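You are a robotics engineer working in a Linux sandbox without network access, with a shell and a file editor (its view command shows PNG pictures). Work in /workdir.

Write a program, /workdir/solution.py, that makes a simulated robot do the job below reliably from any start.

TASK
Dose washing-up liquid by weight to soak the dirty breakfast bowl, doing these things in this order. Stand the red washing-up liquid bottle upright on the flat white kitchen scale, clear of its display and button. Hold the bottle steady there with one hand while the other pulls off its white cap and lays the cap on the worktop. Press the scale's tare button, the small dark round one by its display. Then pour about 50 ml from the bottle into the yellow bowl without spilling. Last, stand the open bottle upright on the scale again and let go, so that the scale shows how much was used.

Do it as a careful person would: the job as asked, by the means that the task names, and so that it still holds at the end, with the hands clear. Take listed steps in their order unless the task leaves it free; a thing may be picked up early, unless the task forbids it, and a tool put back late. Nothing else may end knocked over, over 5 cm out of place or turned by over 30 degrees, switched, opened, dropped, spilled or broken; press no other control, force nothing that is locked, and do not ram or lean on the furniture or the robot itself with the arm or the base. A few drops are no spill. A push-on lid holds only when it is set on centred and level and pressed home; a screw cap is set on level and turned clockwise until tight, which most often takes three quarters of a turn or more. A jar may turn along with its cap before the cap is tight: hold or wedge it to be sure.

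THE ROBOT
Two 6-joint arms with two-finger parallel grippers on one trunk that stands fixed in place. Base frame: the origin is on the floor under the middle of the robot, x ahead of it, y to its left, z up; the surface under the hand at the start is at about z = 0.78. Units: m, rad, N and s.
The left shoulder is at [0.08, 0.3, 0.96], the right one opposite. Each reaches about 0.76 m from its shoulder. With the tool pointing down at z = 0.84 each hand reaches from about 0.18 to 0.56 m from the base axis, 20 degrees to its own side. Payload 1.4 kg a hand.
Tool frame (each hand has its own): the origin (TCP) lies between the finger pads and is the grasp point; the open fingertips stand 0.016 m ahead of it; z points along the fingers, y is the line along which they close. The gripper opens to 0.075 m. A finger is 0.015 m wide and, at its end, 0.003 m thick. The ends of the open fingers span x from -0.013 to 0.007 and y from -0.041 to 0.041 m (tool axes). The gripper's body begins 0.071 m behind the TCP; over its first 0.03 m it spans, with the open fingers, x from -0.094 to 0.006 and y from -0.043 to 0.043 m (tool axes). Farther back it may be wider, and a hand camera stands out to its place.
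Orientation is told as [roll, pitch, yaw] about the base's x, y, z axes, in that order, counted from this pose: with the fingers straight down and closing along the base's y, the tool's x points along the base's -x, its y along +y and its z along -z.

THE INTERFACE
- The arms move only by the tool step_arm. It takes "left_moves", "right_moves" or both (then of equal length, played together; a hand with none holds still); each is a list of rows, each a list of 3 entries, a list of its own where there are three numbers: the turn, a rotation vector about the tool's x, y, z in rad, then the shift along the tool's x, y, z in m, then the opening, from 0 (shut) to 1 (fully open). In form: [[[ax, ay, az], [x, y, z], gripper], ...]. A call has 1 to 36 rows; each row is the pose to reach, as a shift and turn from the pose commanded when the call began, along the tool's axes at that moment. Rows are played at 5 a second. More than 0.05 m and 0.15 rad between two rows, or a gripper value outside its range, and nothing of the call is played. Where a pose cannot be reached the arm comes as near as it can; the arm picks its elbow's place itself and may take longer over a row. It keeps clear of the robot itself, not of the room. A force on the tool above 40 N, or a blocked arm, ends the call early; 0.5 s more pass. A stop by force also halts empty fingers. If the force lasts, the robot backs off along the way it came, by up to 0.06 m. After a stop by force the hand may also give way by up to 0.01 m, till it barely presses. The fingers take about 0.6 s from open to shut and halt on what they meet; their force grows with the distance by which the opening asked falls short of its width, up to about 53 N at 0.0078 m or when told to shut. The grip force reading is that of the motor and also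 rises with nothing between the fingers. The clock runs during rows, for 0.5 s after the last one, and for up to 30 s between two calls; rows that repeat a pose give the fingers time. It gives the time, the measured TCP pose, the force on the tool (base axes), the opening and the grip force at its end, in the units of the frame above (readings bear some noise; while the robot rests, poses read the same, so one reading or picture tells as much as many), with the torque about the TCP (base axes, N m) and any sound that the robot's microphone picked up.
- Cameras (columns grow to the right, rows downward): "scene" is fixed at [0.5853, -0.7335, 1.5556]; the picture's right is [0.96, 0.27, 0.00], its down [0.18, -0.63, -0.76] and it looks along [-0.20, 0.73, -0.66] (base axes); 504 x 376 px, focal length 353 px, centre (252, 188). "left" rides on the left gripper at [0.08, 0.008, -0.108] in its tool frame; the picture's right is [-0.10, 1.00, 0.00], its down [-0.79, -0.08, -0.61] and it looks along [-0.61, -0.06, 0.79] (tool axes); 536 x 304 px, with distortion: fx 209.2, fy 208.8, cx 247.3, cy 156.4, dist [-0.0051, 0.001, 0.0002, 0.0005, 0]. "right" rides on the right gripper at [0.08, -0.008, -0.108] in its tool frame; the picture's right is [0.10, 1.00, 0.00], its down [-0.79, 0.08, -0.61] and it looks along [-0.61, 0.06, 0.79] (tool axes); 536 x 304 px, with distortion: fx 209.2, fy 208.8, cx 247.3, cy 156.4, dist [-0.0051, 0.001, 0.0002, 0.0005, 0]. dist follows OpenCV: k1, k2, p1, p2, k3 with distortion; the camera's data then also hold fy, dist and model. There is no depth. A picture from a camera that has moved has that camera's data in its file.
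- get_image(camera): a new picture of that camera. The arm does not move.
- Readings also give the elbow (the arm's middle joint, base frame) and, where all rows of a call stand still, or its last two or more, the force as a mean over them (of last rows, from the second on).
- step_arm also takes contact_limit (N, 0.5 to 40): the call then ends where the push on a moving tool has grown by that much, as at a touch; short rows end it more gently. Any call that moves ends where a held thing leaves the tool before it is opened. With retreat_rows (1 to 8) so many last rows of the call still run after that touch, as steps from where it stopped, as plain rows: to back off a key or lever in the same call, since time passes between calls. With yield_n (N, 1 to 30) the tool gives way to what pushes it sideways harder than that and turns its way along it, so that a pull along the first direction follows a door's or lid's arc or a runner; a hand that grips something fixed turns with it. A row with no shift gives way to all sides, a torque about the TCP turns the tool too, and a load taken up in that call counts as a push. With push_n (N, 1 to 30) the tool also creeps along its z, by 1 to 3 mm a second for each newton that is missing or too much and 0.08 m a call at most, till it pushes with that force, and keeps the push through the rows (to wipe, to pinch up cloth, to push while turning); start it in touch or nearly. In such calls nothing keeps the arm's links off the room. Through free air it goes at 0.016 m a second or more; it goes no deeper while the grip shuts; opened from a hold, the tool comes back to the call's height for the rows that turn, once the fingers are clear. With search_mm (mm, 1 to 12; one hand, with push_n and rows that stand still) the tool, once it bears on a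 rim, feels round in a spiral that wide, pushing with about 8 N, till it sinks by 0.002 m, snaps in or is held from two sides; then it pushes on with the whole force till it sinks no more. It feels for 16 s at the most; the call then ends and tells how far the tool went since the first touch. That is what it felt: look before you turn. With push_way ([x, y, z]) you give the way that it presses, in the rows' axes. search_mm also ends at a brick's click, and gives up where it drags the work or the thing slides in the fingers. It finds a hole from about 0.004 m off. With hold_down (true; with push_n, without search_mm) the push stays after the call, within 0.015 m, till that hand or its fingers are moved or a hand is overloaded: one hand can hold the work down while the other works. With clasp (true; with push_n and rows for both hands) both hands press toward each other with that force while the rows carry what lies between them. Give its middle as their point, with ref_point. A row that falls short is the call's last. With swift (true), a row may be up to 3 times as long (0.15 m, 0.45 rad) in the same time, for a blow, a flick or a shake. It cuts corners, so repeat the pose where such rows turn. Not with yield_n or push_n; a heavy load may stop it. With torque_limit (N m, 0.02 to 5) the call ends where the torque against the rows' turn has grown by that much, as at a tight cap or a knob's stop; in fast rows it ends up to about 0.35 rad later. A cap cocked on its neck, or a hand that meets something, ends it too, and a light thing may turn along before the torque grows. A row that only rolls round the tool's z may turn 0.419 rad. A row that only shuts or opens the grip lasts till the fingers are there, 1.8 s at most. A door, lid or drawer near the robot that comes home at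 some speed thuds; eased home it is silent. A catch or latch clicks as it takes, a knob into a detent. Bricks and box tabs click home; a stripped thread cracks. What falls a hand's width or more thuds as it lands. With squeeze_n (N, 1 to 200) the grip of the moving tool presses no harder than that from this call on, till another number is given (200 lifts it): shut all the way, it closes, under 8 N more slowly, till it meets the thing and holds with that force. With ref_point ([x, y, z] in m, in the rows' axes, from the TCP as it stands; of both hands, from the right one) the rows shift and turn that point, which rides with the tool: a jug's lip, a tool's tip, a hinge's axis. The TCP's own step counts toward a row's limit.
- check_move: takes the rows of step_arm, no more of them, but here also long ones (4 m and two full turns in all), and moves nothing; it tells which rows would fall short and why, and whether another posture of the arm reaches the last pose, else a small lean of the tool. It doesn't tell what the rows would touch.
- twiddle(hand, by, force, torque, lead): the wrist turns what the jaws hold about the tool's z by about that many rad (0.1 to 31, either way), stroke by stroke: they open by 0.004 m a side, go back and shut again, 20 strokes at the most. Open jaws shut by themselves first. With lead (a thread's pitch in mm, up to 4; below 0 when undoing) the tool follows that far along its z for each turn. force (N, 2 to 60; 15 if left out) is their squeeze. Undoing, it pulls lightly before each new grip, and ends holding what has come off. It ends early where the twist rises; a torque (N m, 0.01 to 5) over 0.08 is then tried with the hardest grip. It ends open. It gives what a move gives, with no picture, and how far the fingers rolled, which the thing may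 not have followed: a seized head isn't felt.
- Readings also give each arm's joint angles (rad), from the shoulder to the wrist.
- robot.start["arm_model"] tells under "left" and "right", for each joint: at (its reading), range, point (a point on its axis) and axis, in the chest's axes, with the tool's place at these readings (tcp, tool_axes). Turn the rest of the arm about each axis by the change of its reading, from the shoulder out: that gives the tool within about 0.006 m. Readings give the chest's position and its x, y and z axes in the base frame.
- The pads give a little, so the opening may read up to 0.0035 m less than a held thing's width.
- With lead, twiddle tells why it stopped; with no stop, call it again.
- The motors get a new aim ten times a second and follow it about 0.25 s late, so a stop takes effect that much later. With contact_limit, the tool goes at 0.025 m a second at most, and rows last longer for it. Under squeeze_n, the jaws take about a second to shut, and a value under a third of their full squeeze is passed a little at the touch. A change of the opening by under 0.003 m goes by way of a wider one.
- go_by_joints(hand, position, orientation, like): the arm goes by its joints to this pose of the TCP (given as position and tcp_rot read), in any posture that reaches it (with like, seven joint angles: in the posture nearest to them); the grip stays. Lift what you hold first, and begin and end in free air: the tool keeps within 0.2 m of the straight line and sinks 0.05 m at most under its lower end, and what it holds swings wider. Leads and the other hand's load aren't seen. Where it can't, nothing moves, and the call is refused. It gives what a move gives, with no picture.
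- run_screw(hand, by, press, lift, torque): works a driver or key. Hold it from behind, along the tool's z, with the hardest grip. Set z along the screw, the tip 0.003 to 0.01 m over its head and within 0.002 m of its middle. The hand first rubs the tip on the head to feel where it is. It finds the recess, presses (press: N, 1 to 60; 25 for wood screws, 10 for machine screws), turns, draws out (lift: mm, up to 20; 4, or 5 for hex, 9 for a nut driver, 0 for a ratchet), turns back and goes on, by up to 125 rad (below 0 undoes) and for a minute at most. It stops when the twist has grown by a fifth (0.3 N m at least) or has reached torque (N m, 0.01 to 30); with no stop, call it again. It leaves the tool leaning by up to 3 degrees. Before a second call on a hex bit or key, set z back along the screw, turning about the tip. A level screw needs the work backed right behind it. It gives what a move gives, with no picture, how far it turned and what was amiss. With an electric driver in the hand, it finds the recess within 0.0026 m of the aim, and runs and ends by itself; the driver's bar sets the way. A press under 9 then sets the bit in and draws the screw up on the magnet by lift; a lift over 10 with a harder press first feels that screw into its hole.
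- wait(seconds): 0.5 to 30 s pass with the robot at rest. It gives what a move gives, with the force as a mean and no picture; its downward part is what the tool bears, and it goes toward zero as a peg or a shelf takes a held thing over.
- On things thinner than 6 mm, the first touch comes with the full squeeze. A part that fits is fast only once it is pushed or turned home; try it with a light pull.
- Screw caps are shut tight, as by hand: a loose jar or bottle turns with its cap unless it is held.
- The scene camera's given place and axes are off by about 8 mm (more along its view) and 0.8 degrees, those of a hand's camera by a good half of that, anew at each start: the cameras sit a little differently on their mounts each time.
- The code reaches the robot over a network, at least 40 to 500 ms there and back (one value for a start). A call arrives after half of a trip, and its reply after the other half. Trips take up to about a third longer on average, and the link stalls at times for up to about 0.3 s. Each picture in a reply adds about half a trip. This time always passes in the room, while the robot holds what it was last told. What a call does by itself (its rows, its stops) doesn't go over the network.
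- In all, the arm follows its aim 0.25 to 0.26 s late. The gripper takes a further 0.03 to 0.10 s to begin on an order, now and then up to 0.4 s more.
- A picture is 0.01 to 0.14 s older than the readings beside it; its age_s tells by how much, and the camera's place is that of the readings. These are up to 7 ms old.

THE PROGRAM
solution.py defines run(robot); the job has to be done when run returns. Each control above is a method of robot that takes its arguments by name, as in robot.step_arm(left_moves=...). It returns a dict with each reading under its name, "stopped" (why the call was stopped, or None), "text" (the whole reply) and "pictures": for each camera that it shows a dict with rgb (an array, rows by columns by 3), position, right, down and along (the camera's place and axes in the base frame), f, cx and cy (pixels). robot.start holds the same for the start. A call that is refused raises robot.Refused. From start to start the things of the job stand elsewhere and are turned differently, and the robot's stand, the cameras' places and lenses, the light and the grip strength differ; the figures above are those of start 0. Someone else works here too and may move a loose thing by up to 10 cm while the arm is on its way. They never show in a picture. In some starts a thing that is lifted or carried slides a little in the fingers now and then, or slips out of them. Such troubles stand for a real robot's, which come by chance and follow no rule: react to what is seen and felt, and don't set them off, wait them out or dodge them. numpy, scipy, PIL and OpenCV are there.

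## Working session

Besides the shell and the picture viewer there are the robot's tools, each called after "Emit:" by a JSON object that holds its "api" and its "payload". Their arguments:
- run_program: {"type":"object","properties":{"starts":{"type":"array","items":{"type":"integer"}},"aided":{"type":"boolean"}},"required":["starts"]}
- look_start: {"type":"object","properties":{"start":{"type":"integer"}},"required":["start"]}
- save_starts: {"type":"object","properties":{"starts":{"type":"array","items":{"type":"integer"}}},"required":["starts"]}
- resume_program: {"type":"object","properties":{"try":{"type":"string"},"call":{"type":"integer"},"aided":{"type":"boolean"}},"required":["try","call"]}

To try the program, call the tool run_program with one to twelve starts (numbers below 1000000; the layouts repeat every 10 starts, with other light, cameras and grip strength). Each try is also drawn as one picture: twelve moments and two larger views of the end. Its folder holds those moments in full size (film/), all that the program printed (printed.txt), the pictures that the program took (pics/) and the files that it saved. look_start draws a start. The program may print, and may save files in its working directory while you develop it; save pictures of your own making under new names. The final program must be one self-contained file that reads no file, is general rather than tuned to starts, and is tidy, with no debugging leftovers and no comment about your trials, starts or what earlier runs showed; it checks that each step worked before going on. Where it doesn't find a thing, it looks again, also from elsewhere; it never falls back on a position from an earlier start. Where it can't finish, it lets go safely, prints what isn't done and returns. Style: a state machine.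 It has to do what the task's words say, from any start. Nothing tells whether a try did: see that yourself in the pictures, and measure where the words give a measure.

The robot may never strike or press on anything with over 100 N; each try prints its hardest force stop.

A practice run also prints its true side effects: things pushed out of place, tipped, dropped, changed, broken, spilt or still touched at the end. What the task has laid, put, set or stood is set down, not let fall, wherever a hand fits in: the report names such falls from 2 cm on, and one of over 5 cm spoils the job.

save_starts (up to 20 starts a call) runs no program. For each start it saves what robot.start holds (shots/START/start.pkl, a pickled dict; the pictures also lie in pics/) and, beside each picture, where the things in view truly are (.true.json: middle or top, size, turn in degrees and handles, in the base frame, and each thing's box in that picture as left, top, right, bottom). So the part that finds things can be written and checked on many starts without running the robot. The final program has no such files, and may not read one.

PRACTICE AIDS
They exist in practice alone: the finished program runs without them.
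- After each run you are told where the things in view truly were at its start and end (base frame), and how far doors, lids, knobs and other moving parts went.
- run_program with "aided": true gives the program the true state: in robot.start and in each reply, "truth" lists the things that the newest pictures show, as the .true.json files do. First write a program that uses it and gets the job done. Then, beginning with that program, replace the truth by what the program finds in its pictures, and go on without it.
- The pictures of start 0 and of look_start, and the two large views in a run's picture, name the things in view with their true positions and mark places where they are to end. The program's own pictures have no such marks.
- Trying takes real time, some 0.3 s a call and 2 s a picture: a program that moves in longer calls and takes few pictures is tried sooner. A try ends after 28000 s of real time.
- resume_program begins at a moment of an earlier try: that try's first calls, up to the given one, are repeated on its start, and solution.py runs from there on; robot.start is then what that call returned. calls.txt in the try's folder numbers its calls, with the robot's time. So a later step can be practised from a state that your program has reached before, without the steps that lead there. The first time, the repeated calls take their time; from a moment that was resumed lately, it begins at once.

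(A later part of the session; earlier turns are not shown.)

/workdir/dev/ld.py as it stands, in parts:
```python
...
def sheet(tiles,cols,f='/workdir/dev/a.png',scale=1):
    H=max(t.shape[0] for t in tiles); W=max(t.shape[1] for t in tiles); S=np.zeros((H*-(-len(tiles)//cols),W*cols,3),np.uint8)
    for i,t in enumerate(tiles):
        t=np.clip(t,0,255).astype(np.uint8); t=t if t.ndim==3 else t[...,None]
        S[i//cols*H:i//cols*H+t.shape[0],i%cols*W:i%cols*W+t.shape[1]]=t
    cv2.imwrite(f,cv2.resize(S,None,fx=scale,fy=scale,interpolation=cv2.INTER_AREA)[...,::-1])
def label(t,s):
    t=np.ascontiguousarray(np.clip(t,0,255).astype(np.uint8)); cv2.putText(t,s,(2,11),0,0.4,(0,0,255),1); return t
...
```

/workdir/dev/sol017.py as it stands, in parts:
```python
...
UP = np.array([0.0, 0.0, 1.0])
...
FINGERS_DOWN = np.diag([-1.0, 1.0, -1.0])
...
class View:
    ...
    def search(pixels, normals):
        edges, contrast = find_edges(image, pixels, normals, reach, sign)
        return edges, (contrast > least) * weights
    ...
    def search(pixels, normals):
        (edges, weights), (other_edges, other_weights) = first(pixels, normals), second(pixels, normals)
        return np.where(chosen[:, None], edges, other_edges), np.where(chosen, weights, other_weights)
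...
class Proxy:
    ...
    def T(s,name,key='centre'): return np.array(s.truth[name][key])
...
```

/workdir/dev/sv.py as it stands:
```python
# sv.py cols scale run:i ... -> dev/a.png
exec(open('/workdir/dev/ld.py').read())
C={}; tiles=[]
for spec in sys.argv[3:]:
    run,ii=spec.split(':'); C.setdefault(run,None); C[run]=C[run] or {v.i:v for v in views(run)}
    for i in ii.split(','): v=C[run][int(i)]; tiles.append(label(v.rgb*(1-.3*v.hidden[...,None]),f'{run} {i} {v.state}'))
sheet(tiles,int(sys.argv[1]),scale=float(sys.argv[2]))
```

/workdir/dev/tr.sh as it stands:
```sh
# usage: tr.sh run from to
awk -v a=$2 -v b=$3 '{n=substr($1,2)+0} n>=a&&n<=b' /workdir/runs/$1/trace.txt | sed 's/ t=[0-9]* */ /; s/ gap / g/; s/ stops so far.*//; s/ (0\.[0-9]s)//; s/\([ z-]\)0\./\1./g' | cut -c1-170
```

View /workdir/dev/a.png

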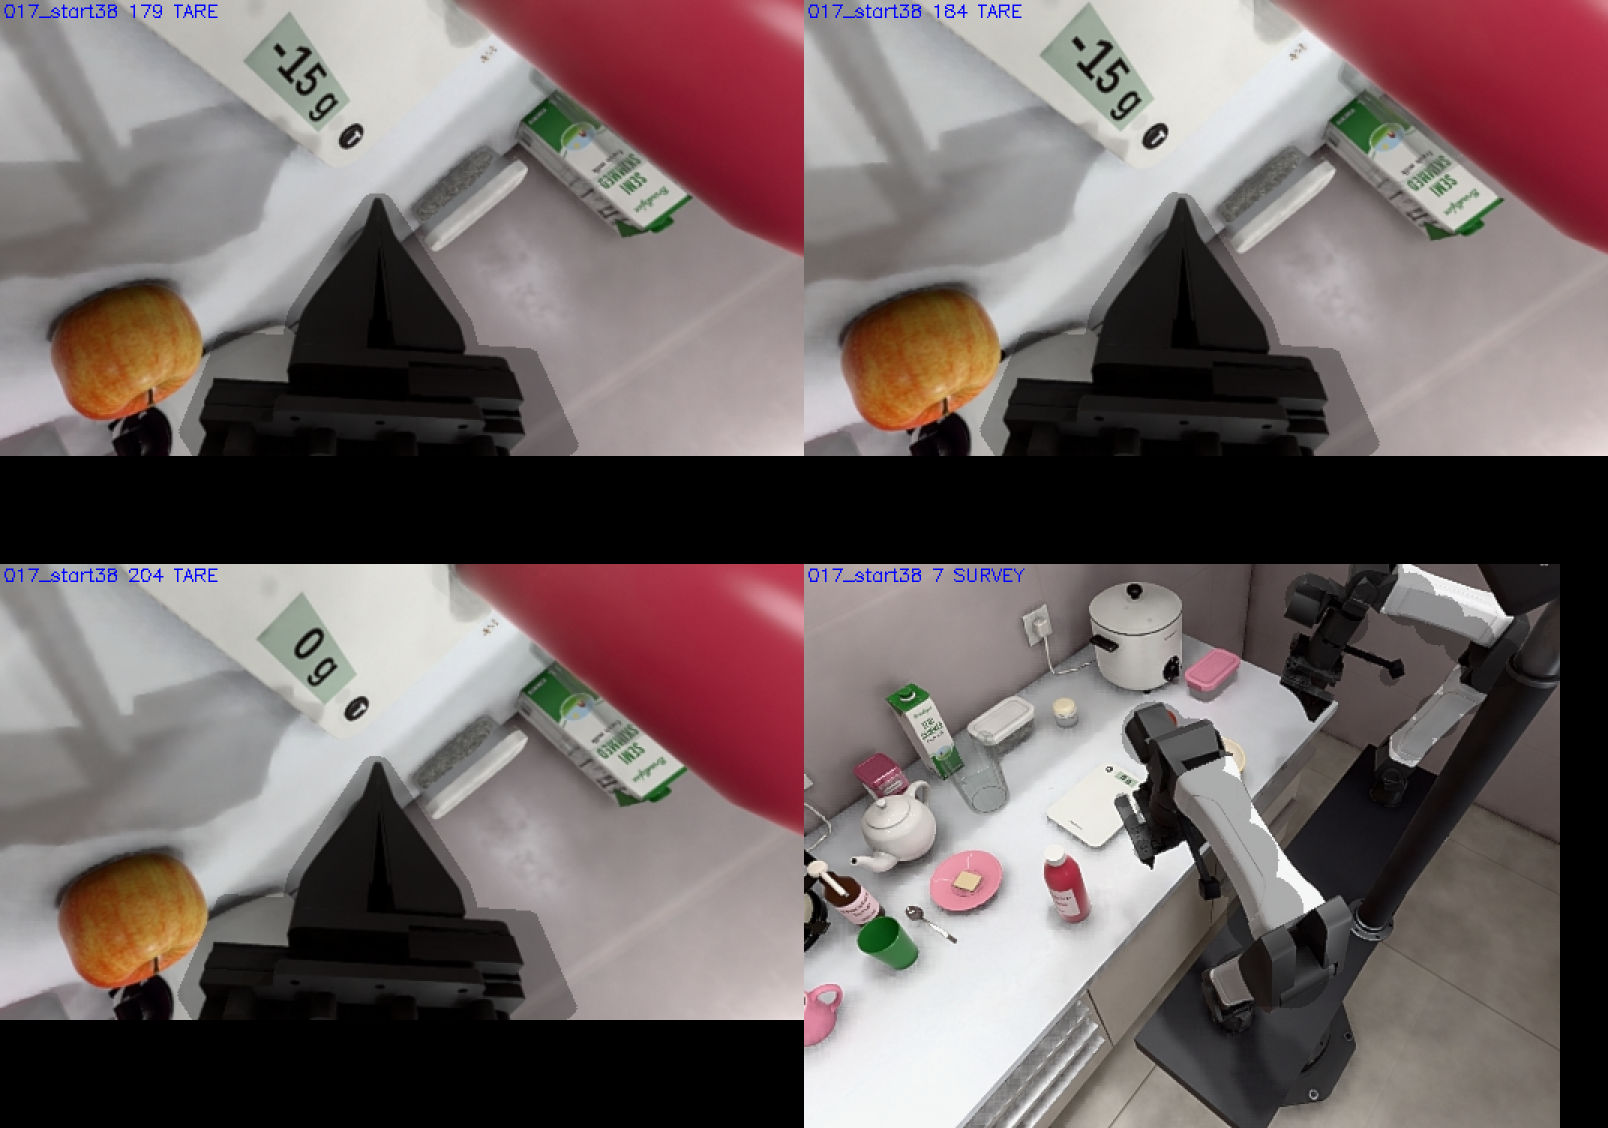

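```bash
cd /workdir && cat > dev/t52.py <<'E'
import glob,re,sys
for d in sorted(glob.glob('runs/%s_start*'%sys.argv[1])):
    t=open(d+'/trace.txt').read().splitlines(); out=[]; prev=None
    for l in t:
        m=re.search(r'^#(\d+).* ([lr]) \d+r .* gap (\S+) \| B (\S+) (\S+) (\S+) (\d+)d',l)
        if m:
            cur=(m.group(2),float(m.group(3)),float(m.group(4)),float(m.group(5)),int(m.group(7)))
            if prev and prev[0]==cur[0] and 55<prev[1]<68 and cur[1]>72: out.append(f'#{m.group(1)}{cur[0]} {prev[4]}d {1e3*((cur[2]-prev[2])**2+(cur[3]-prev[3])**2)**.5:.0f}mm')
            prev=cur
    print(d[5:],' | '.join(out))
E
python3 dev/t52.py '01[67]'; sh dev/tr.sh 017_start34 117 135 | grep -v -E 'aligned|find_bowl|pool_vol';  python3 dev/sv.py 2 1.5 017_start37:146,148 017_start34:195,201
```

```text
016_start1 #34l 3d 5mm | #88l 0d 1mm | #200r 6d 13mm
016_start20 #31l 1d 2mm | #76l 0d 0mm | #178r 2d 3mm
016_start22 #32l 0d 0mm | #78l 0d 0mm | #182r 4d 6mm
016_start23 #29l 3d 4mm | #79l 0d 0mm | #188r 1d 2mm
016_start25 #30l 1d 1mm | #78l 0d 1mm | #184r 2d 3mm
016_start4 #30l 1d 1mm | #78l 0d 0mm
016_start6 #29l 3d 3mm | #77l 0d 0mm | #181r 2d 4mm | #246r 2d 4mm
016_start7 #33l 3d 6mm | #84l 0d 1mm | #188r 6d 11mm | #243r 1d 2mm
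016_start8 #31l 1d 2mm | #79l 0d 0mm
016_start9 #33l 23d 24mm | #62l 4d 7mm | #112l 1d 1mm | #200r 4d 5mm | #277r 2d 3mm | #368r 5d 9mm | #405r 1d 2mm | #468r 4d 8mm | #520r 5d 9mm | #556r 3d 4mm | #614r 4d 9mm | #664r 3d 5mm
017_start22 #34l 2d 3mm | #81l 0d 0mm | #194r 10d 21mm
017_start31 #31l 1d 1mm | #83l 0d 0mm | #187r 2d 4mm
017_start34 #37l 5d 6mm | #84l 0d 1mm | #210r 13d 31mm | #241l 1d 2mm
017_start36 #30l 1d 1mm | #59l 3d 5mm | #107l 0d 0mm | #215r 5d 8mm
017_start37 #34l 3d 5mm | #87l 0d 0mm | #167r 15d 50mm | #246r 4d 6mm
017_start38 #36l 4d 8mm | #69l 0d 0mm | #108l 0d 0mm | #159l 0d 0mm | #292r 6d 12mm
017_start39 #34l 1d 2mm | #80l 0d 0mm | #185r 2d 4mm | #253r 1d 2mm
017_start4 #33l 0d 1mm | #82l 0d 0mm | #194r 8d 13mm
017_start40 #32l 1d 1mm | #80l 0d 0mm | #189r 2d 4mm
017_start43 #32l 3d 4mm | #82l 0d 0mm | #189r 1d 2mm
017_start8 #32l 1d 2mm | #79l 0d 0mm | #187r 1d 1mm
017_start9 #34l 2d 4mm | #82l 0d 0mm | #197r 6d 11mm | #255r 3d 5mm
#117 r 4r .643 .036 .909 cmd -0 -1 -7 g74.9 | B .643 .034 .903 0d z.798 
#118 r 1r .643 .036 .910 cmd -0 -1 -7 g63.6 | B .643 .034 .903 0d z.798 
#119 bottle_sag .002 
#120 r 7r .643 .035 .955 cmd 5 4 46 g63.6 | B .643 .034 .946 2d z.84 
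#120 == CARRY_TO_BOWL | B .643 .034 .946 2d z.84
#121 bottle_sag .007 
#122 l 1r .243 .215 1.080 cmd -2 1 -0 g0.2 | B .643 .034 .947 1d z.841 
#123 r 3r .644 .035 .985 cmd 5 3 46 g63.6 | B .643 .034 .976 2d z.869 
#124 r 16r .447 -.188 1.002 cmd 1 1 16 g63.6 | B .444 -.187 1.000 1d z.895 
#125 bottle_sag -.0 
#126 r 12r .448 -.270 .970 cmd 8 -0 14 g63.6 | B .448 -.272 .968 55d z.874 
#127 l 15r .493 -.130 .997 cmd 0 -5 -2 g0.2 | B .448 -.272 .967 55d z.873 
#127 == DOSE | B .448 -.272 .967 55d z.873
#129 r 2r .449 -.277 .936 cmd 7 0 16 g63.6 | B .450 -.279 .934 67d z.855 
#129 DIP 80.0
#130 r 8r .444 -.277 .930 cmd 11 -0 22 g63.6 | B .445 -.277 .927 69d z.849 
#131 DIP 82.0
#132 r 8r .445 -.277 .925 cmd 11 -1 22 g63.6 | B .446 -.277 .922 70d z.847 
#133 DIP 84.0
#134 r 8r .443 -.278 .920 cmd 12 -0 22 g63.6 | B .444 -.278 .917 73d z.845 
#135 DIP 86.0
```

View /workdir/dev/a.png

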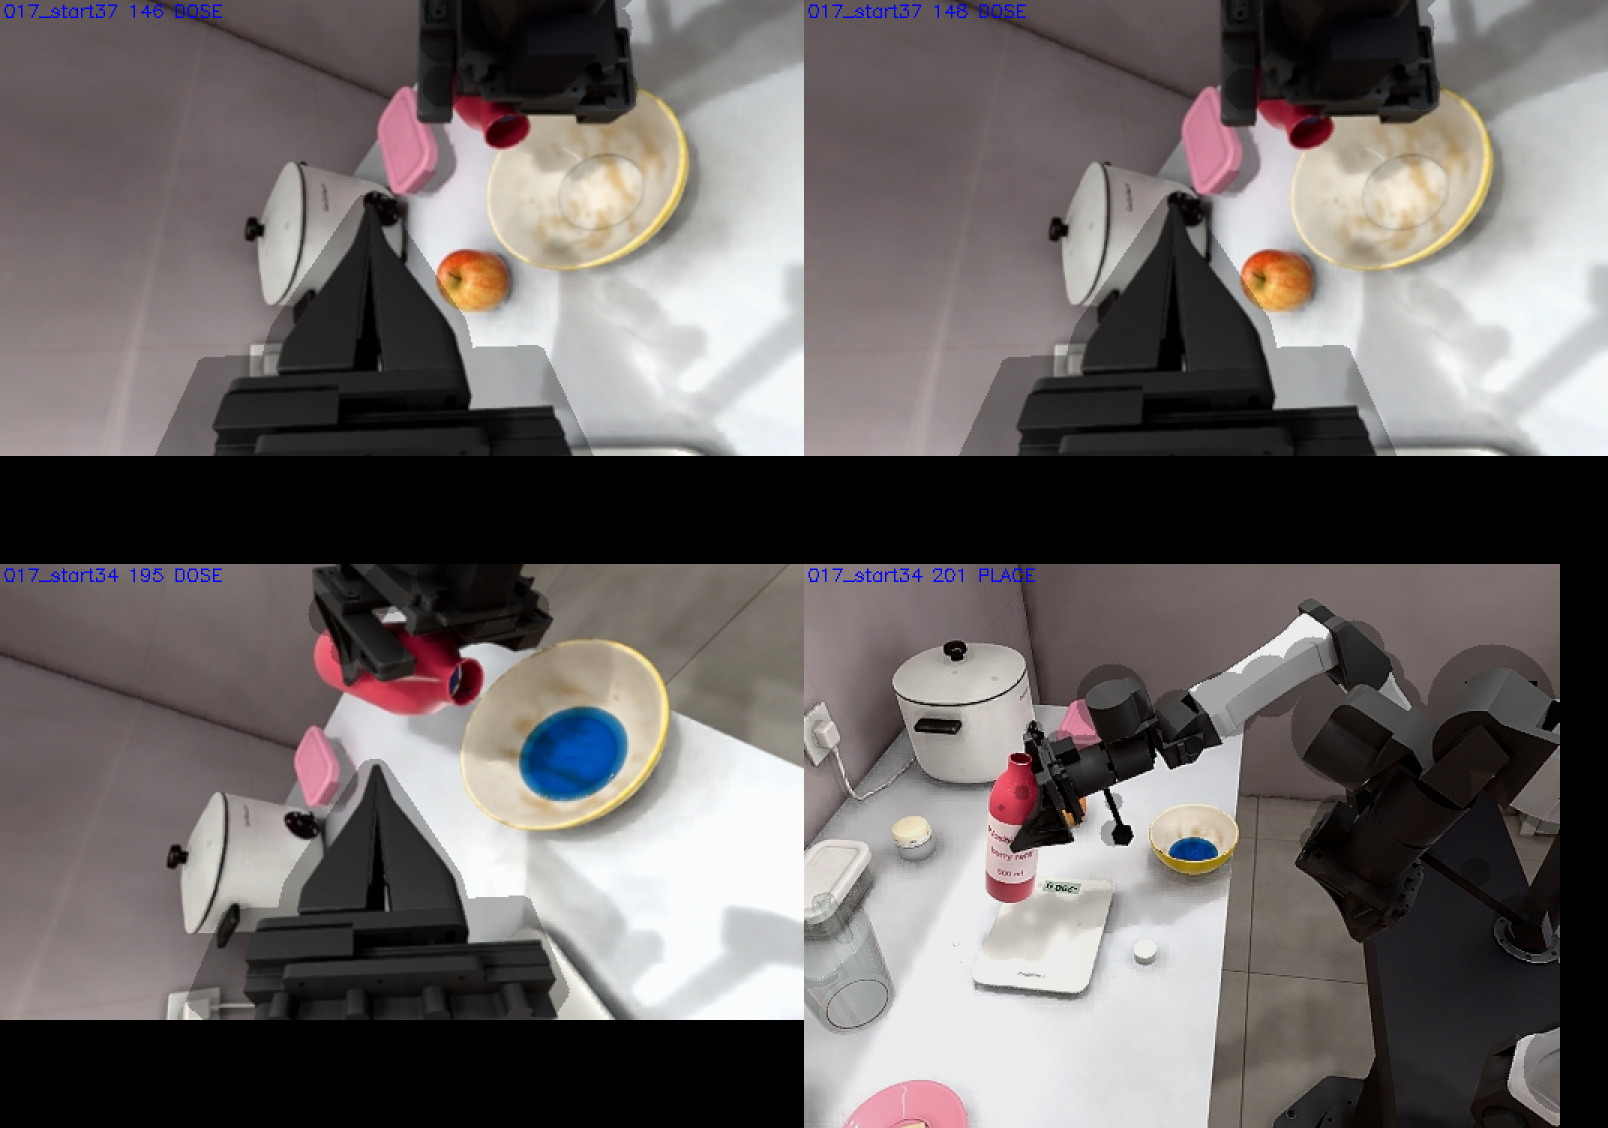

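```bash
cd /workdir; cat > dev/t53.py <<'E'
import pickle,glob,sys,re,numpy as np
exec(''.join(open(f).read() for f in sorted(glob.glob('src/*.py'))))
np.set_printoptions(precision=3,suppress=True,linewidth=200)
def pose(st,side):
    return np.array(st[side+'_position']),Rotation.from_euler('xyz',st[side+'_tcp_rot']).as_matrix()@FINGERS_DOWN
for d in sorted(glob.glob('runs/%s_start*'%sys.argv[1])):
    log=pickle.load(open(d+'/log.pkl','rb'))
    st={}
    for l in open(d+'/trace.txt'):
        m=re.match(r'#(\d+) t=\d+ == (\w+)',l)
        if m: st.setdefault(m.group(2),[]).append(int(m.group(1)))
    if 'DOSE' not in st: continue
    a=st['CARRY_TO_BOWL'][0]; s=st['DOSE'][0]; b=min(x for x in st.get('PUT_BACK',[])+st.get('RECOVER',[]) if x>s)
    g=a-2 if log[a-1]['call']=='get_image' else a-1
    p,ax=pose(log[g]['state'],'right'); up=ax.T@UP
    out=[]
    for i in range(a,b+4):
        e=log[i]
        if e['call']=='step_arm' and 'right_moves' in e['kw']:
            p,ax=pose(e['state'],'right'); o=e['known']['washing-up liquid bottle']
            out.append(round(np.degrees(np.arccos((ax@up)[2]))-o['tilt']))
            if i<b: spin=np.degrees(np.arccos(abs(ax[2,1])))
    print(d[5:],'F',log[a]['state']['right_finger_force'],'gap',log[a]['state']['right_finger_gap'],'spin',round(spin),'T',round(log[b]['state']['time_s']-log[s]['state']['time_s']),*out)
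print(o)
E
python3 dev/t53.py '01[67]'
```

```text
016_start1 F 51.8 gap 0.0632 spin 45 T 106 0 -1 1 1 1 1 1 1 2 1 1 1 1 1 1 2 1 2 1 1 2 2 1 1 4 4 4 4 4 4 -5
016_start20 F 52.8 gap 0.0649 spin 34 T 61 0 0 -2 2 2 2 2 2 2 2 2 2 2 2 2 2 1 2 1 1 1 2 1 1 1 2 -1
016_start22 F 52.6 gap 0.0635 spin 34 T 67 0 0 -1 1 1 2 1 1 1 1 1 3 3 3 3 3 3 4 3 4 4 3 3 4 3 4 3 -5
016_start23 F 50.5 gap 0.065 spin 34 T 70 0 -1 -1 1 1 1 1 1 1 1 1 1 1 0 1 0 1 1 0 0 1 0 0 1 0 0 1 0
016_start25 F 56.7 gap 0.0636 spin 34 T 79 -1 0 1 2 2 2 1 1 2 2 1 1 1 2 2 2 2 1 2 1 2 1 1 1 2 2 1 -1
016_start6 F 58.8 gap 0.0641 spin 35 T 78 0 0 -1 0 1 0 1 0 1 1 0 0 0 1 0 1 0 1 1 0 0 0 0 0 1 0 1 0
016_start7 F 53.7 gap 0.0639 spin 35 T 72 0 0 -1 2 2 2 2 2 2 2 2 2 2 1 3 3 3 3 3 2 3 3 3 3 3 3 3 -5
016_start9 F 60.1 gap 0.0644 spin 34 T 37 0 0 -2 3 2 2 2 2 2 3 3 3 2 3 3 3 2 3 -2
017_start22 F 53.2 gap 0.0638 spin 34 T 80 -1 -1 -1 2 2 2 2 2 2 2 2 1 1 2 1 2 1 1 2 1 1 1 2 4 4 4 4 6 6 -9
017_start31 F 51.8 gap 0.0646 spin 45 T 72 0 0 -1 1 1 1 1 1 1 1 1 1 2 1 1 1 1 1 1 1 2 2 1 1 1 0
017_start34 F 56.8 gap 0.0636 spin 35 T 104 -1 0 -1 4 4 3 4 3 3 3 4 3 3 3 3 3 3 4 4 4 3 6 5 6 8 8 8 8 9 9 9 8 8 -12
017_start36 F 59.0 gap 0.0639 spin 35 T 75 0 -1 0 1 1 1 1 1 1 1 1 1 1 1 1 1 1 1 2 1 1 1 1 1 1 1 1 -2
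017_start37 F 54.6 gap 0.0639 spin 35 T 25 0 0 -1 2 5 4 4 4 5 8 8 8 8 7 -13
017_start38 F 56.0 gap 0.0646 spin 34 T 65 0 0 -3 2 1 3 4 4 3 3 3 4 3 3 3 3 3 3 3 3 3 3 3 4 3 3 4 -5
017_start39 F 59.9 gap 0.0642 spin 34 T 66 0 0 -1 2 2 2 1 2 1 2 1 1 1 1 1 1 2 1 2 1 1 1 1 2 2 -1
017_start4 F 56.9 gap 0.0641 spin 34 T 77 0 0 -1 2 2 3 3 3 2 3 3 2 2 3 2 4 4 4 4 4 4 4 4 4 4 4 4 4 4 -6
017_start40 F 53.1 gap 0.0639 spin 35 T 70 0 0 -2 2 2 2 2 2 2 2 2 2 2 1 1 1 1 2 1 2 2 1 2 2 1 2 -1
017_start43 F 51.0 gap 0.0648 spin 34 T 70 0 0 -2 2 2 2 2 1 1 1 1 1 1 1 1 1 2 1 2 1 1 1 1 1 1 1 -1
017_start8 F 56.1 gap 0.0638 spin 35 T 74 0 0 -3 2 2 1 2 1 1 1 1 1 0 1 1 1 1 0 1 1 0 1 1 1 1 1 -1
017_start9 F 59.4 gap 0.0636 spin 35 T 78 1 1 -2 2 2 2 2 2 2 2 2 2 2 2 2 2 2 2 2 4 4 3 4 4 4 4 4 4 -5
{'name': 'washing-up liquid bottle', 'centre': [0.499, -0.337, 1.001], 'size': [0.066, 0.064, 0.21], 'yaw': 17.0, 'tilt': 6, 'foot_top_z': [0.893, 1.109]}
```

```bash
cd /workdir && cat src/c_view.py | sed -n 1,172p; sed -n 1,175p src/d_find.py
```

```text
# ---------------------------------------------------------------- pictures

class View:
    """A white-balanced picture with its camera, which may be off by `slack` rad.  `hidden` marks covered pixels."""

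    def __init__(self, picture, fixed=False):
        self.fixed, self.slack = fixed, 0.02 if fixed else 0.07
        rgb = np.asarray(picture["rgb"], np.float32)
        pale = rgb.min(2) * (rgb.max(2) < 252)
        white = np.median(rgb[pale >= np.percentile(pale, 85)], axis=0) + 1
        self.rgb = np.minimum(rgb * (white.min() / white), 255 * white.min() / white.max())
        self.place = np.array(picture["position"], float)
        self.axes = Rotation.from_matrix(np.array([picture[k] for k in ("right", "down", "along")]).T).as_matrix()
        self.focal = np.array([picture["f"], picture.get("fy", picture["f"])])
        self.centre = np.array([picture["cx"], picture["cy"]]) - 0.5
        self.distortion = picture.get("dist", [0.0] * 5)
        self.hidden = np.zeros(self.rgb.shape[:2], np.float32)

    def project(self, points):
        local = (points - self.place) @ self.axes
        x, y = np.moveaxis(local[..., :2] / np.maximum(local[..., 2:], 1e-3), -1, 0)
        k1, k2, p1, p2, _ = self.distortion
        x, y = np.clip(x, -9, 9), np.clip(y, -9, 9)
        r2 = np.minimum(x * x + y * y, 3)
        gain = 1 + k1 * r2 + k2 * r2 * r2
        bent = [x * gain + 2 * p1 * x * y + p2 * (r2 + 2 * x * x), y * gain + p1 * (r2 + 2 * y * y) + 2 * p2 * x * y]
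        return np.stack(bent, -1) * self.focal + self.centre

    def shows(self, pixels):
        size = np.array(self.rgb.shape[1::-1])
        return ((pixels > 2) & (pixels < size - 3)).all(-1) & (sample(self.hidden, pixels) < 0.5)

    def moved(self, shift, rotation=(0, 0, 0)):
        view = copy.copy(self)
        view.place, view.axes = self.place + shift, turn(rotation) @ self.axes
        return view

    def seen_from(self, position, axes):
        """The same view, with the camera's place and axes told in a tool's frame."""
        view = copy.copy(self)
        view.place, view.axes = axes.T @ (self.place - position), axes.T @ self.axes
        return view

    def placed(self, point, z, known=None):
        """A distant point found in this view, put at its known height.

        The fixed camera is surest of the direction.  A hand's camera only confirms a known place that lies near.
        """
        sight = point - self.place
        if self.fixed:
            return point + sight * (z - point[2]) / sight[2]
        return known if known is not None and np.linalg.norm(point - known) < 0.09 else at_height(point, z)

    def hide_own_hand(self, position, axes, gap):
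        finger = 1e-3 * np.array([(6, 0, 16), (6, 3.5, 16), (-9, 0, 12), (6, 8, -11), (6, 26, -52), (6, 26, -65),
                                  (-45, 0, -40), (-45, 26, -65), (6, 0, -65), (-45, 0, -65)]) + [0, gap / 2, 0]
        body = grid([0.006, -0.06], [-0.043, 0.043], [-0.062, -0.085]).reshape(-1, 3)
        for part in (finger, finger * [1, -1, 1], body):
            outline = cv2.convexHull(self.project(position + part @ axes.T).round().astype(np.int32))
            cv2.fillConvexPoly(self.hidden, outline, 1)
            cv2.polylines(self.hidden, [outline], True, 1, 7)

    def hide_spheres(self, spheres, subject=None):
        """Mark what these spheres cover; with a subject, only those that lie in front of it."""
        depths = (spheres[:, :3] - self.place) @ self.axes[:, 2]
        limit = np.inf if subject is None else np.linalg.norm(subject - self.place)
        for sphere, pixel, depth in zip(spheres, self.project(spheres[:, :3]), depths):
            if depth > 0.1 and np.linalg.norm(sphere[:3] - self.place) < limit:
                cv2.circle(self.hidden, (int(pixel[0]), int(pixel[1])), int(self.focal[0] * sphere[3] / depth), 1, -1)


def sample(image, pixels):
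    """Bilinear values of an image at an array of pixel places."""
    flat = pixels.reshape(-1, 2)
    padded = np.zeros((-(-len(flat) // 1024) * 1024, 2), np.float32)
    padded[:len(flat)] = flat
    values = cv2.remap(image, padded.reshape(-1, 1024, 2), None, cv2.INTER_LINEAR, borderMode=cv2.BORDER_REPLICATE)
    return values.reshape((-1,) + image.shape[2:])[:len(flat)].reshape(pixels.shape[:-1] + image.shape[2:])


def find_edges(image, pixels, normals, reach, sign=0):
    """The strongest edge along each normal (rising, falling or either), and its contrast."""
    offsets = np.arange(-reach - 1, reach + 1.01, 0.25)
    profile = sample(image, pixels[:, None] + offsets[None, :, None] * normals[:, None])
    step, offsets = profile[:, 8:] - profile[:, :-8], offsets[4:-4]
    step = np.reshape(sign, (-1, 1)) * step if np.any(sign) else np.sqrt((step ** 2).reshape(step.shape[:2] + (-1,)).mean(2))
    best = (step * (1 - 0.3 * (offsets / reach) ** 2)).argmax(1)
    contrast = step[np.arange(len(step)), best] * ((best > 0) & (best < len(offsets) - 1))
    return pixels + offsets[best][:, None] * normals, contrast


def softened(misses):
    """Misses scaled so that stray large ones count little in a least-squares fit."""
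    return np.sign(misses) * np.sqrt(np.log1p(misses ** 2))


def fit_outline(view, outline, spread, passes):
    """Fit a shape's parameters to the edges in a picture.

    outline(x) gives points of the shape's contour and their outward directions, and spread how far each
    parameter may stray from zero.  Each pass is a function that finds and weights edges near the contour.
    Blur may push all edges outward alike, which is fitted too.
    Returns the parameters, which points lie on an edge, and which are in sight.
    """
    def misses(x):
        return ((view.project(outline(x[:-1])[0]) - edges) * normals).sum(1) + x[-1]

    x = np.zeros(len(spread) + 1)
    for number, search in enumerate(passes):
        points, outward = outline(x[:-1])
        pixels = view.project(points)
        normals, in_sight = unit(view.project(points + 1e-4 * outward) - pixels), view.shows(pixels)
        edges, weights = search(pixels, normals)
        weights = np.sqrt(weights * in_sight * view.shows(edges))
        noise, bleed = (0.4, 0.1) if number >= len(passes) - 2 else (1.5, 0.5)
        scales = np.r_[spread, bleed]
        x = least_squares(lambda x: np.r_[weights * softened(misses(x) / noise), x / scales], x,
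                          x_scale=scales, ftol=1e-4).x
        fit_outline.dbg=(view.project(outline(x[:-1])[0]),edges,weights>0,x)
    return x[:-1], (weights > 0) & (np.abs(misses(x)) < 1.0), in_sight


def edge_search(image, reach, sign, least, weights=1.0):
    def search(pixels, normals):
        edges, contrast = find_edges(image, pixels, normals, reach, sign)
        return edges, (contrast > least) * weights
    return search


def split_search(chosen, first, second):
    """The first search for the chosen points of a contour, the second for the others."""
    def search(pixels, normals):
        (edges, weights), (other_edges, other_weights) = first(pixels, normals), second(pixels, normals)
        return np.where(chosen[:, None], edges, other_edges), np.where(chosen, weights, other_weights)
    return search


def seen_mean(view, values, pixels):
    """Mean of the values whose pixels are in sight (over the last axis), and their share."""
    seen = view.shows(pixels)
    return (values * seen).sum(-1) / np.maximum(seen.sum(-1), 1), seen.mean(-1)


def fit_mount(view):
    """Shift and turn of a hand camera on its mount, from the outline of the open fingers; all in the tool's frame."""
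    outline = np.array([((6, 41.6, 11), (6, 45.5, -11.2)), ((6, 45.5, -11.2), (6, 62.3, -51)),
                        ((6, 62.7, -55), (6, 62.5, -63)), ((-27, 37.5, -15), (-12, 37.5, 4.5))]) * 1e-3
    points, normals = [], []
    for side in (1, -1):
        for a, b in outline * [1, side, 1]:
            along = unit(view.project(b) - view.project(a))
            points += [a + share * (b - a) for share in (0.15, 0.38, 0.62, 0.85)]
            normals += [side * np.array([along[1], -along[0]])] * 4
        points += [[0.006, side * 0.0393, 0.016]] * 3
        normals += [[0.0, -1.0]] * 3
    points, normals, grey = np.array(points), np.array(normals), view.rgb.mean(2)
    shifts = 1e-3 * grid(np.arange(-12, 13, 1.5), np.arange(-12, 13, 1.5), np.arange(-18, 19, 2)).reshape(-1, 3)
    shifts = shifts @ view.axes.T
    pixels, levelled = view.project(points[None] - shifts[:, None]), np.clip(grey, 30, 130)
    scores = (sample(levelled, pixels + 3 * normals) - sample(levelled, pixels - 3 * normals)).mean(1)
    mount = np.r_[shifts[scores.argmax()], 0, 0, 0]

    def misses(x):
        return ((view.moved(x[:3], x[3:]).project(points) - edges) * normals).sum(1)[contrast > 15]

    for reach in (5, 3):
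        edges, contrast = find_edges(grey, view.moved(mount[:3], mount[3:]).project(points), normals, reach, 1)
        mount = least_squares(lambda x: np.r_[misses(x) / 0.5, x[:3] / 0.008, x[3:] / 0.003], mount,
                              loss="soft_l1", x_scale=0.003).x
    return mount if (np.abs(misses(mount)) < 1).sum() > 0.5 * len(points) else None


# ---------------------------------------------------------------- finding things

def places_near(view, point, radius, step=0.01):
    """Places to try around a point, also higher and lower by as much as the camera may err."""
    offsets = grid(*[np.arange(-radius, radius + step / 2, step)] * 2, [0]).reshape(-1, 3)
    level = point + offsets[np.linalg.norm(offsets, axis=1) <= radius]
    layers = round(view.slack * np.linalg.norm(point - view.place) / (1.5 * step))
    return np.vstack([level + 1.5 * step * layer * UP for layer in range(-layers, layers + 1)])


def best_places(places, scores, least):
    """The few best-scoring places that lie apart."""
    best, scores = [], scores.copy()
    while len(best) < 4 and scores.max() > least:
        best.append(places[scores.argmax()])
        scores[np.linalg.norm(places - best[-1], axis=1) < 0.018] = 0
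    return best


def redness(view):
    red, green, blue = np.moveaxis(view.rgb, 2, 0)
    return (red - np.maximum(green, 2 * green - blue)) / (red + 30)


def yellowness(view):
    red, green, blue = np.moveaxis(view.rgb, 2, 0)
    return (np.minimum(np.minimum(red, green), 2 * green - 0.85 * red) - blue) / (green + 30)


def blueness(view):
    red, _, blue = np.moveaxis(view.rgb, 2, 0)
    return (blue - red) / (blue + red + 60)


def bottle_contour(view, foot, axis, heights, sides, profile=BOTTLE_PROFILE):
    """Points where the sight lines graze a bottle, and the outward directions there."""
    radius = np.interp(heights, *profile.T)
    slope = (np.interp(heights + 1e-4, *profile.T) - radius) / 1e-4
    centres = foot[..., None, :] + heights[:, None] * axis
    along = (view.place - centres) @ axis
    across = view.place - centres - along[..., None] * axis
    cosine = np.clip((radius + slope * along) / np.linalg.norm(across, axis=-1), -0.95, 0.95)[..., None]
    radial = cosine * unit(across) + sides[:, None] * np.sqrt(1 - cosine ** 2) * np.cross(axis, unit(across))
    return centres + radius[:, None] * radial, radial - slope[:, None] * axis


def bottle_front(view, foot, axis, height, radius, angles):
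    """Points of a circle round a bottle's axis, at these angles from the side that faces the camera."""
    across = unit(np.cross(axis, view.place - foot))[..., None, :]
    angles = np.array(angles)[:, None] * DEG
    return foot[..., None, :] + height * axis + radius * (
        np.cos(angles) * np.cross(across, axis) + np.sin(angles) * across)


def score_bottles(view, feet, axis, play):
    """How well a bottle at each of these places, give or take the play, explains the red in a picture (1 at best)."""
    def front(spread, *circles):
        return np.concatenate([bottle_front(view, feet, axis, *circle, (-spread, 0, spread)) for circle in circles], 1)

    def paleness(points, enough):
        pixels = view.project(points)
        return seen_mean(view, np.clip((enough - sample(highlights_filled, pixels)) / 0.19, 0, 1) ** 2, pixels)

    def stray(points):
        pixels = view.project(points)
        return seen_mean(view, np.clip(sample(red, pixels) / 0.5, 0, 1) ** 2, pixels)[0]

    red = redness(view)
    highlights_filled = cv2.morphologyEx(red, cv2.MORPH_CLOSE, np.ones((9, 9)))
    shoulder_gleams = (view.place - feet[:, None]) @ axis < 0.17
    pale_foot, foot_seen = paleness(front(40, (0.01, 0.032), (0.024, 0.032)), 0.26)
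    pale_top, top_seen = paleness(front(55, (0.144, 0.032), (0.153, 0.031), (0.162, 0.028)),
                                  np.where(shoulder_gleams, 0.3, 0.44))
    heights = np.array([0.01, 0.025, 0.06, 0.1, 0.125, 0.145, 0.16, 0.175])
    sides = [bottle_contour(view, feet, axis, heights, np.full(len(heights), side)) for side in (1, -1)]
    beside = np.maximum(*[stray(contour + play * outward) for contour, outward in sides])
    beyond = stray(front(55, (-play, 0.03 + play), (0.213 + play, -0.015)))
    in_sight = np.interp(foot_seen + top_seen, [0.2, 0.6, 2], [0, 0.85, 1])
    return (1 - np.hypot(pale_foot, pale_top) - beside - 0.8 * beyond) * in_sight


def fit_bottle(view, foot, axis=UP, capped=False):
    """How well the bottle's outline fits (0 to 1), and its foot and axis.  With capped, the cap's outline counts too."""
    def both_sides(millimetres):
        return np.tile(millimetres * 1e-3, 2), np.repeat([1, -1], len(millimetres))

    neck_shows = unit(view.place - foot - 0.18 * axis) @ axis < 0.72
    body = both_sides(np.r_[np.arange(8, 149, 5), np.arange(152, 173, 3), np.arange(176, 191 * neck_shows, 2)])
    cap = both_sides(np.arange(199, 212 * capped))
    ends = [(0.001, 0.031, -1)] + [(CAP_SPAN[0], 0.016, 1)] * capped
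    angles = np.linspace(-40, 40, 8)
    plain = np.r_[(body[0] < LABEL_SPAN[0]) | (body[0] > LABEL_SPAN[1]), np.ones(8 * len(ends) + len(cap[0]), bool)]
    white = np.arange(len(plain)) >= len(plain) - len(cap[0])
    sideways = unit(np.cross(axis, view.place - foot))
    middle = foot + 0.12 * axis

    def placed(x):
        leaning = unit(axis + x[3] * sideways + x[4] * np.cross(axis, sideways))
        return middle + x[:3] - 0.12 * leaning, leaning

    def outline(x):
        foot, axis = placed(x)
        parts = [bottle_contour(view, foot, axis, *body)]
        parts += [(bottle_front(view, foot, axis, height, radius, angles), np.tile(way * axis, (len(angles), 1)))
                  for height, radius, way in ends]
        parts += [bottle_contour(view, foot, axis, *cap, np.array([(0, CAP_WIDTH / 2)]))]
        return [np.vstack(part) for part in zip(*parts)]

    def outer_search(reach):
        def search(pixels, normals):
            edges, contrast = find_edges(view.rgb, pixels, normals, reach)
            label_ends = sample(red, edges + 1.5 * normals) > sample(red, edges - 1.5 * normals) + 0.1
            return edges, np.where(plain, contrast > 8, (contrast > 14) & ~label_ends)
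        return search

    red = np.clip(redness(view), 0, 0.5)
    reach = max(4, round(0.014 * view.focal[0] / np.linalg.norm(middle - view.place)))
    passes = [edge_search(red, r, -1, np.where(plain, 0.04, 0.12), np.where(plain, ~white, 0.12))
              for r in (reach, reach, 4)]
    passes += [outer_search(r) for r in ((4, 3, 2) if capped else (3, 2))]
    spread = np.array([0.02, 0.02, 0.02, *((0.03, 0.007) if capped else (0.06, 0.025))])
    x, matched, in_sight = fit_outline(view, outline, spread, passes)
    foot, axis = placed(x)
    outlined = (matched * (1 + plain)).sum() / ((in_sight * (1 + plain)).sum() + 10)
    filled = score_bottles(view, foot[None], axis, 4 * np.linalg.norm(middle - view.place) / view.focal[0])[0]
    fit_bottle.q = outlined, filled
    return outlined * filled, (foot, axis)


def find_bottle(view, near, radius, axis=UP, capped=False):
    """Foot and axis of the bottle that has its foot within this radius of a place, or None."""
    sideways = unit(np.cross(axis, view.place - near))
    fits = [(0.3, None), fit_bottle(view, near, axis, capped)]
    for leaning in (unit(axis + lean * sideways) for lean in (0, view.slack, -view.slack)):
        if max(quality for quality, _ in fits) < 0.62:
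            feet = places_near(view, near + 0.12 * (axis - leaning), radius)
            scores = score_bottles(view, feet, leaning, 0.012) - np.abs(feet[:, 2] - near[2])
            fits += [fit_bottle(view, foot, leaning, capped) for foot in best_places(feet, scores, 0.35)]
    return max(fits, key=lambda fit: fit[0])[1]


def silhouette(view, foot, axis, profile):
    """A mask of the pixels that a round thing with these heights and radii covers."""
    ring = heading(np.arange(0, 360, 20) * DEG) @ turn_between(UP, axis).T
    circles = [view.project(foot + height * axis + radius * ring) for height, radius in profile]
    mask = np.zeros_like(view.hidden)
    for pair in zip(circles, circles[1:]):
        cv2.fillConvexPoly(mask, cv2.convexHull(np.vstack(pair).round().astype(np.int32)), 1)
    return mask


def bottle_sag(view, foot, axis, capped):
    """How far down along its axis a partly hidden bottle lies from where it is expected; None where too little shows."""
    def agreement(place):
        covered = silhouette(view, place, axis, BOTTLE_PROFILE)
        blank = silhouette(view, place, axis, [(height, CAP_WIDTH / 2) for height in CAP_SPAN]) * capped
        shoulder = silhouette(view, place, axis, BOTTLE_PROFILE[1:])
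        label = silhouette(view, place, axis, [(height, BOTTLE_WIDTH / 2) for height in LABEL_SPAN]) * (1 - shoulder)
        return (covered * (1 - blank) * np.maximum(evidence, label - 1)).sum()

    evidence = np.clip(redness(view) / 0.17 - 1, -1, 1) * (view.rgb.max(2) > 50)
    evidence = np.maximum(evidence, view.hidden - 1)
    sideways, sags = unit(np.cross(axis, view.place - foot)), np.arange(-0.04, 0.085, 0.005)
    scores = np.array([max(agreement(foot - sag * axis + aside * sideways) for aside in np.arange(-0.024, 0.025, 0.006))
                       for sag in sags])
    square_centimetre = (0.01 * view.focal[0] / np.linalg.norm(foot - view.place)) ** 2
    likely = sags[scores > scores.max() - square_centimetre]
    return likely.mean() if np.ptp(likely) < 0.028 else None


def aligned_on_neck(view, foot, axis):
    """The view, turned so that the neck of a bottle at a known place lies where the picture shows it, or None."""
    neck, reach = silhouette(view, foot, axis, BOTTLE_PROFILE[2:]), 40
    around = cv2.dilate(neck, np.ones((11, 11))) * (1 - silhouette(view, foot, axis, BOTTLE_PROFILE))
```

```bash
cd /workdir && python3 - <<'E'
import pickle,glob,os
for d in sorted(glob.glob('runs/0*_start*')):
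    if not os.path.exists(d+'/log.pkl') or d[5:8]>'012': continue
    try: log=pickle.load(open(d+'/log.pkl','rb'))
    except Exception as x: print(d,x); continue
    out=[];st={}
    for i,e in enumerate(log):
        st.update({k:v for k,v in e.items() if k.endswith('gap')})
        for side in('left','right'):
            if side in (e.get('pictures') or {}) and .06<st.get(side+'_finger_gap',0)<.068: out.append(f'{i}{side[0]}')
    if out: print(d,*out[:20])
E
cat dev/sv.py; sed -n 1,60p dev/ld.py
```

```text
runs/003_start4 22l 28l 32l 45l 65l 78l
runs/007_start14 31r 39r 55r
runs/008_start14 0r
runs/009_start14 0r
# sv.py cols scale run:i ... -> dev/a.png
exec(open('/workdir/dev/ld.py').read())
C={}; tiles=[]
for spec in sys.argv[3:]:
    run,ii=spec.split(':'); C.setdefault(run,None); C[run]=C[run] or {v.i:v for v in views(run)}
    for i in ii.split(','): v=C[run][int(i)]; tiles.append(label(v.rgb*(1-.3*v.hidden[...,None]),f'{run} {i} {v.state}'))
sheet(tiles,int(sys.argv[1]),scale=float(sys.argv[2]))
import glob,pickle,sys,time,json,os
for f in sorted(glob.glob('/workdir/src/*.py')): exec(compile(open(f).read(),f,'exec'))
np.set_printoptions(precision=4,suppress=True,linewidth=200)
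def truth(k):
    T={}
    for kk in (k%10,k%10+10):
      for f in glob.glob(f'/workdir/shots/{kk}/pics/*.true.json'):
        d=json.load(open(f)); d=d['things'] if isinstance(d,dict) else d
        for o in d: T[o['name']]=o
    return {n:np.array(T[m]['centre']) for n,m in (('bottle','washing-up liquid bottle'),('bowl','breakfast bowl'),('scale','kitchen scale'))}
def hpose(st,h): return np.array(st[h+'_position']),Rotation.from_euler('xyz',st[h+'_tcp_rot']).as_matrix()@FINGERS_DOWN
_d=pickle.load(open('/workdir/shots/0/start.pkl','rb')); KIN={h:Kinematics(_d['arm_model'][h],np.array([0,0,.96])) for h in('left','right')}
def views(run):
    L=pickle.load(open(f'/workdir/runs/{run}/log.pkl','rb')); mount={}; out=[]; states={}; notes={}
    if os.path.exists(f'/workdir/runs/{run}/trace.txt'):
        for l in open(f'/workdir/runs/{run}/trace.txt'):
            if '==' in l: cur=l.split()[3]
            else: states.setdefault(int(l.split()[0][1:]),cur); notes.setdefault(int(l.split()[0][1:]),[]).append(l.strip())
    for i,d in enumerate(L):
        if i==0 or not d.get('pictures'): continue
        for c,pic in d['pictures'].items():
            v=View(pic,c=='scene'); st=d['state']
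            if c!='scene':
                p,R=hpose(st,c)
                if 'mount' in d and d['mount'][c].any(): mount[c]=d['mount'][c]
                if mount.get(c) is None and st[c+'_finger_gap']>0.074: mount[c]=fit_mount(v.seen_from(p,R))
                if mount.get(c) is not None: v=v.moved(R@mount[c][:3],R@mount[c][3:])
                v.hide_own_hand(p,R,st[c+'_finger_gap']); v.tool=(p,R)
            for h in KIN:
                if h!=c: v.hide_spheres(KIN[h].spheres(KIN[h].solve(*hpose(st,h)),st[h+'_finger_gap']),np.array(d['known']['washing-up liquid bottle']['centre'])+.065*UP if c!='scene' and d.get('known') and states.get(i)!='DOSE' else None)
            v.cam=c; v.i=i; v.state=states.get(i); v.notes=notes.get(i,[]); v.n=d.get('n',i+1); v.d=d; v.run=run; v.start=int(run.split('start')[1]); out.append(v)
    return out
def draw(img,v,P,col=(0,255,255),closed=True,k=1):
    cv2.polylines(img,[((v.project(P)*k+(k-1)/2)*16).round().astype(np.int32)],closed,col,1,cv2.LINE_AA,4)
def sheet(tiles,cols,f='/workdir/dev/a.png',scale=1):
    H=max(t.shape[0] for t in tiles); W=max(t.shape[1] for t in tiles); S=np.zeros((H*-(-len(tiles)//cols),W*cols,3),np.uint8)
    for i,t in enumerate(tiles):
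        t=np.clip(t,0,255).astype(np.uint8); t=t if t.ndim==3 else t[...,None]
        S[i//cols*H:i//cols*H+t.shape[0],i%cols*W:i%cols*W+t.shape[1]]=t
    cv2.imwrite(f,cv2.resize(S,None,fx=scale,fy=scale,interpolation=cv2.INTER_AREA)[...,::-1])
def label(t,s):
    t=np.ascontiguousarray(np.clip(t,0,255).astype(np.uint8)); cv2.putText(t,s,(2,11),0,0.4,(0,0,255),1); return t
G1=[f'010_start{s}' for s in (0,1,2,3,5,6,7,8,9,11)]
```

```bash
cd /workdir && python3 - <<'E'
exec(open('/workdir/dev/ld.py').read())
t=[]
for run,ii,side in (('003_start4',(22,32,78),'left'),('007_start14',(31,39,55),'right')):
    L=pickle.load(open(f'runs/{run}/log.pkl','rb'))
    for i in ii: t.append(label(L[i]['pictures'][side]['rgb'],f'{run} {i}'))
sheet(t,3)
E
sed -n 175,190p src/d_find.py
```

```text
    around = cv2.dilate(neck, np.ones((11, 11))) * (1 - silhouette(view, foot, axis, BOTTLE_PROFILE))
    if not around.any():
        return None
    red = np.pad(np.clip(redness(view) / 0.4, 0, 1) ** 2, reach)
    scores = cv2.matchTemplate(red, neck / neck.sum() - around / around.sum(), cv2.TM_CCORR)
    _, score, _, shift = cv2.minMaxLoc(scores)
    middle = foot + 0.19 * axis
    shown = np.r_[(view.project(middle) + shift - reach - view.centre) / view.focal, 1]
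    correction = turn_between(unit(view.axes @ shown), unit(middle - view.place))
    aligned_on_neck.q = score, np.array(shift) - reach
    return view.moved(0, turn_vector(correction)) if score > 0.45 else None


def find_bowl(view, near, radius):
    """Middle of the rim of the bowl standing within this radius of a place, or None."""
    rims = places_near(view, at_height(near, WORKTOP + BOWL_HEIGHT), radius)
```

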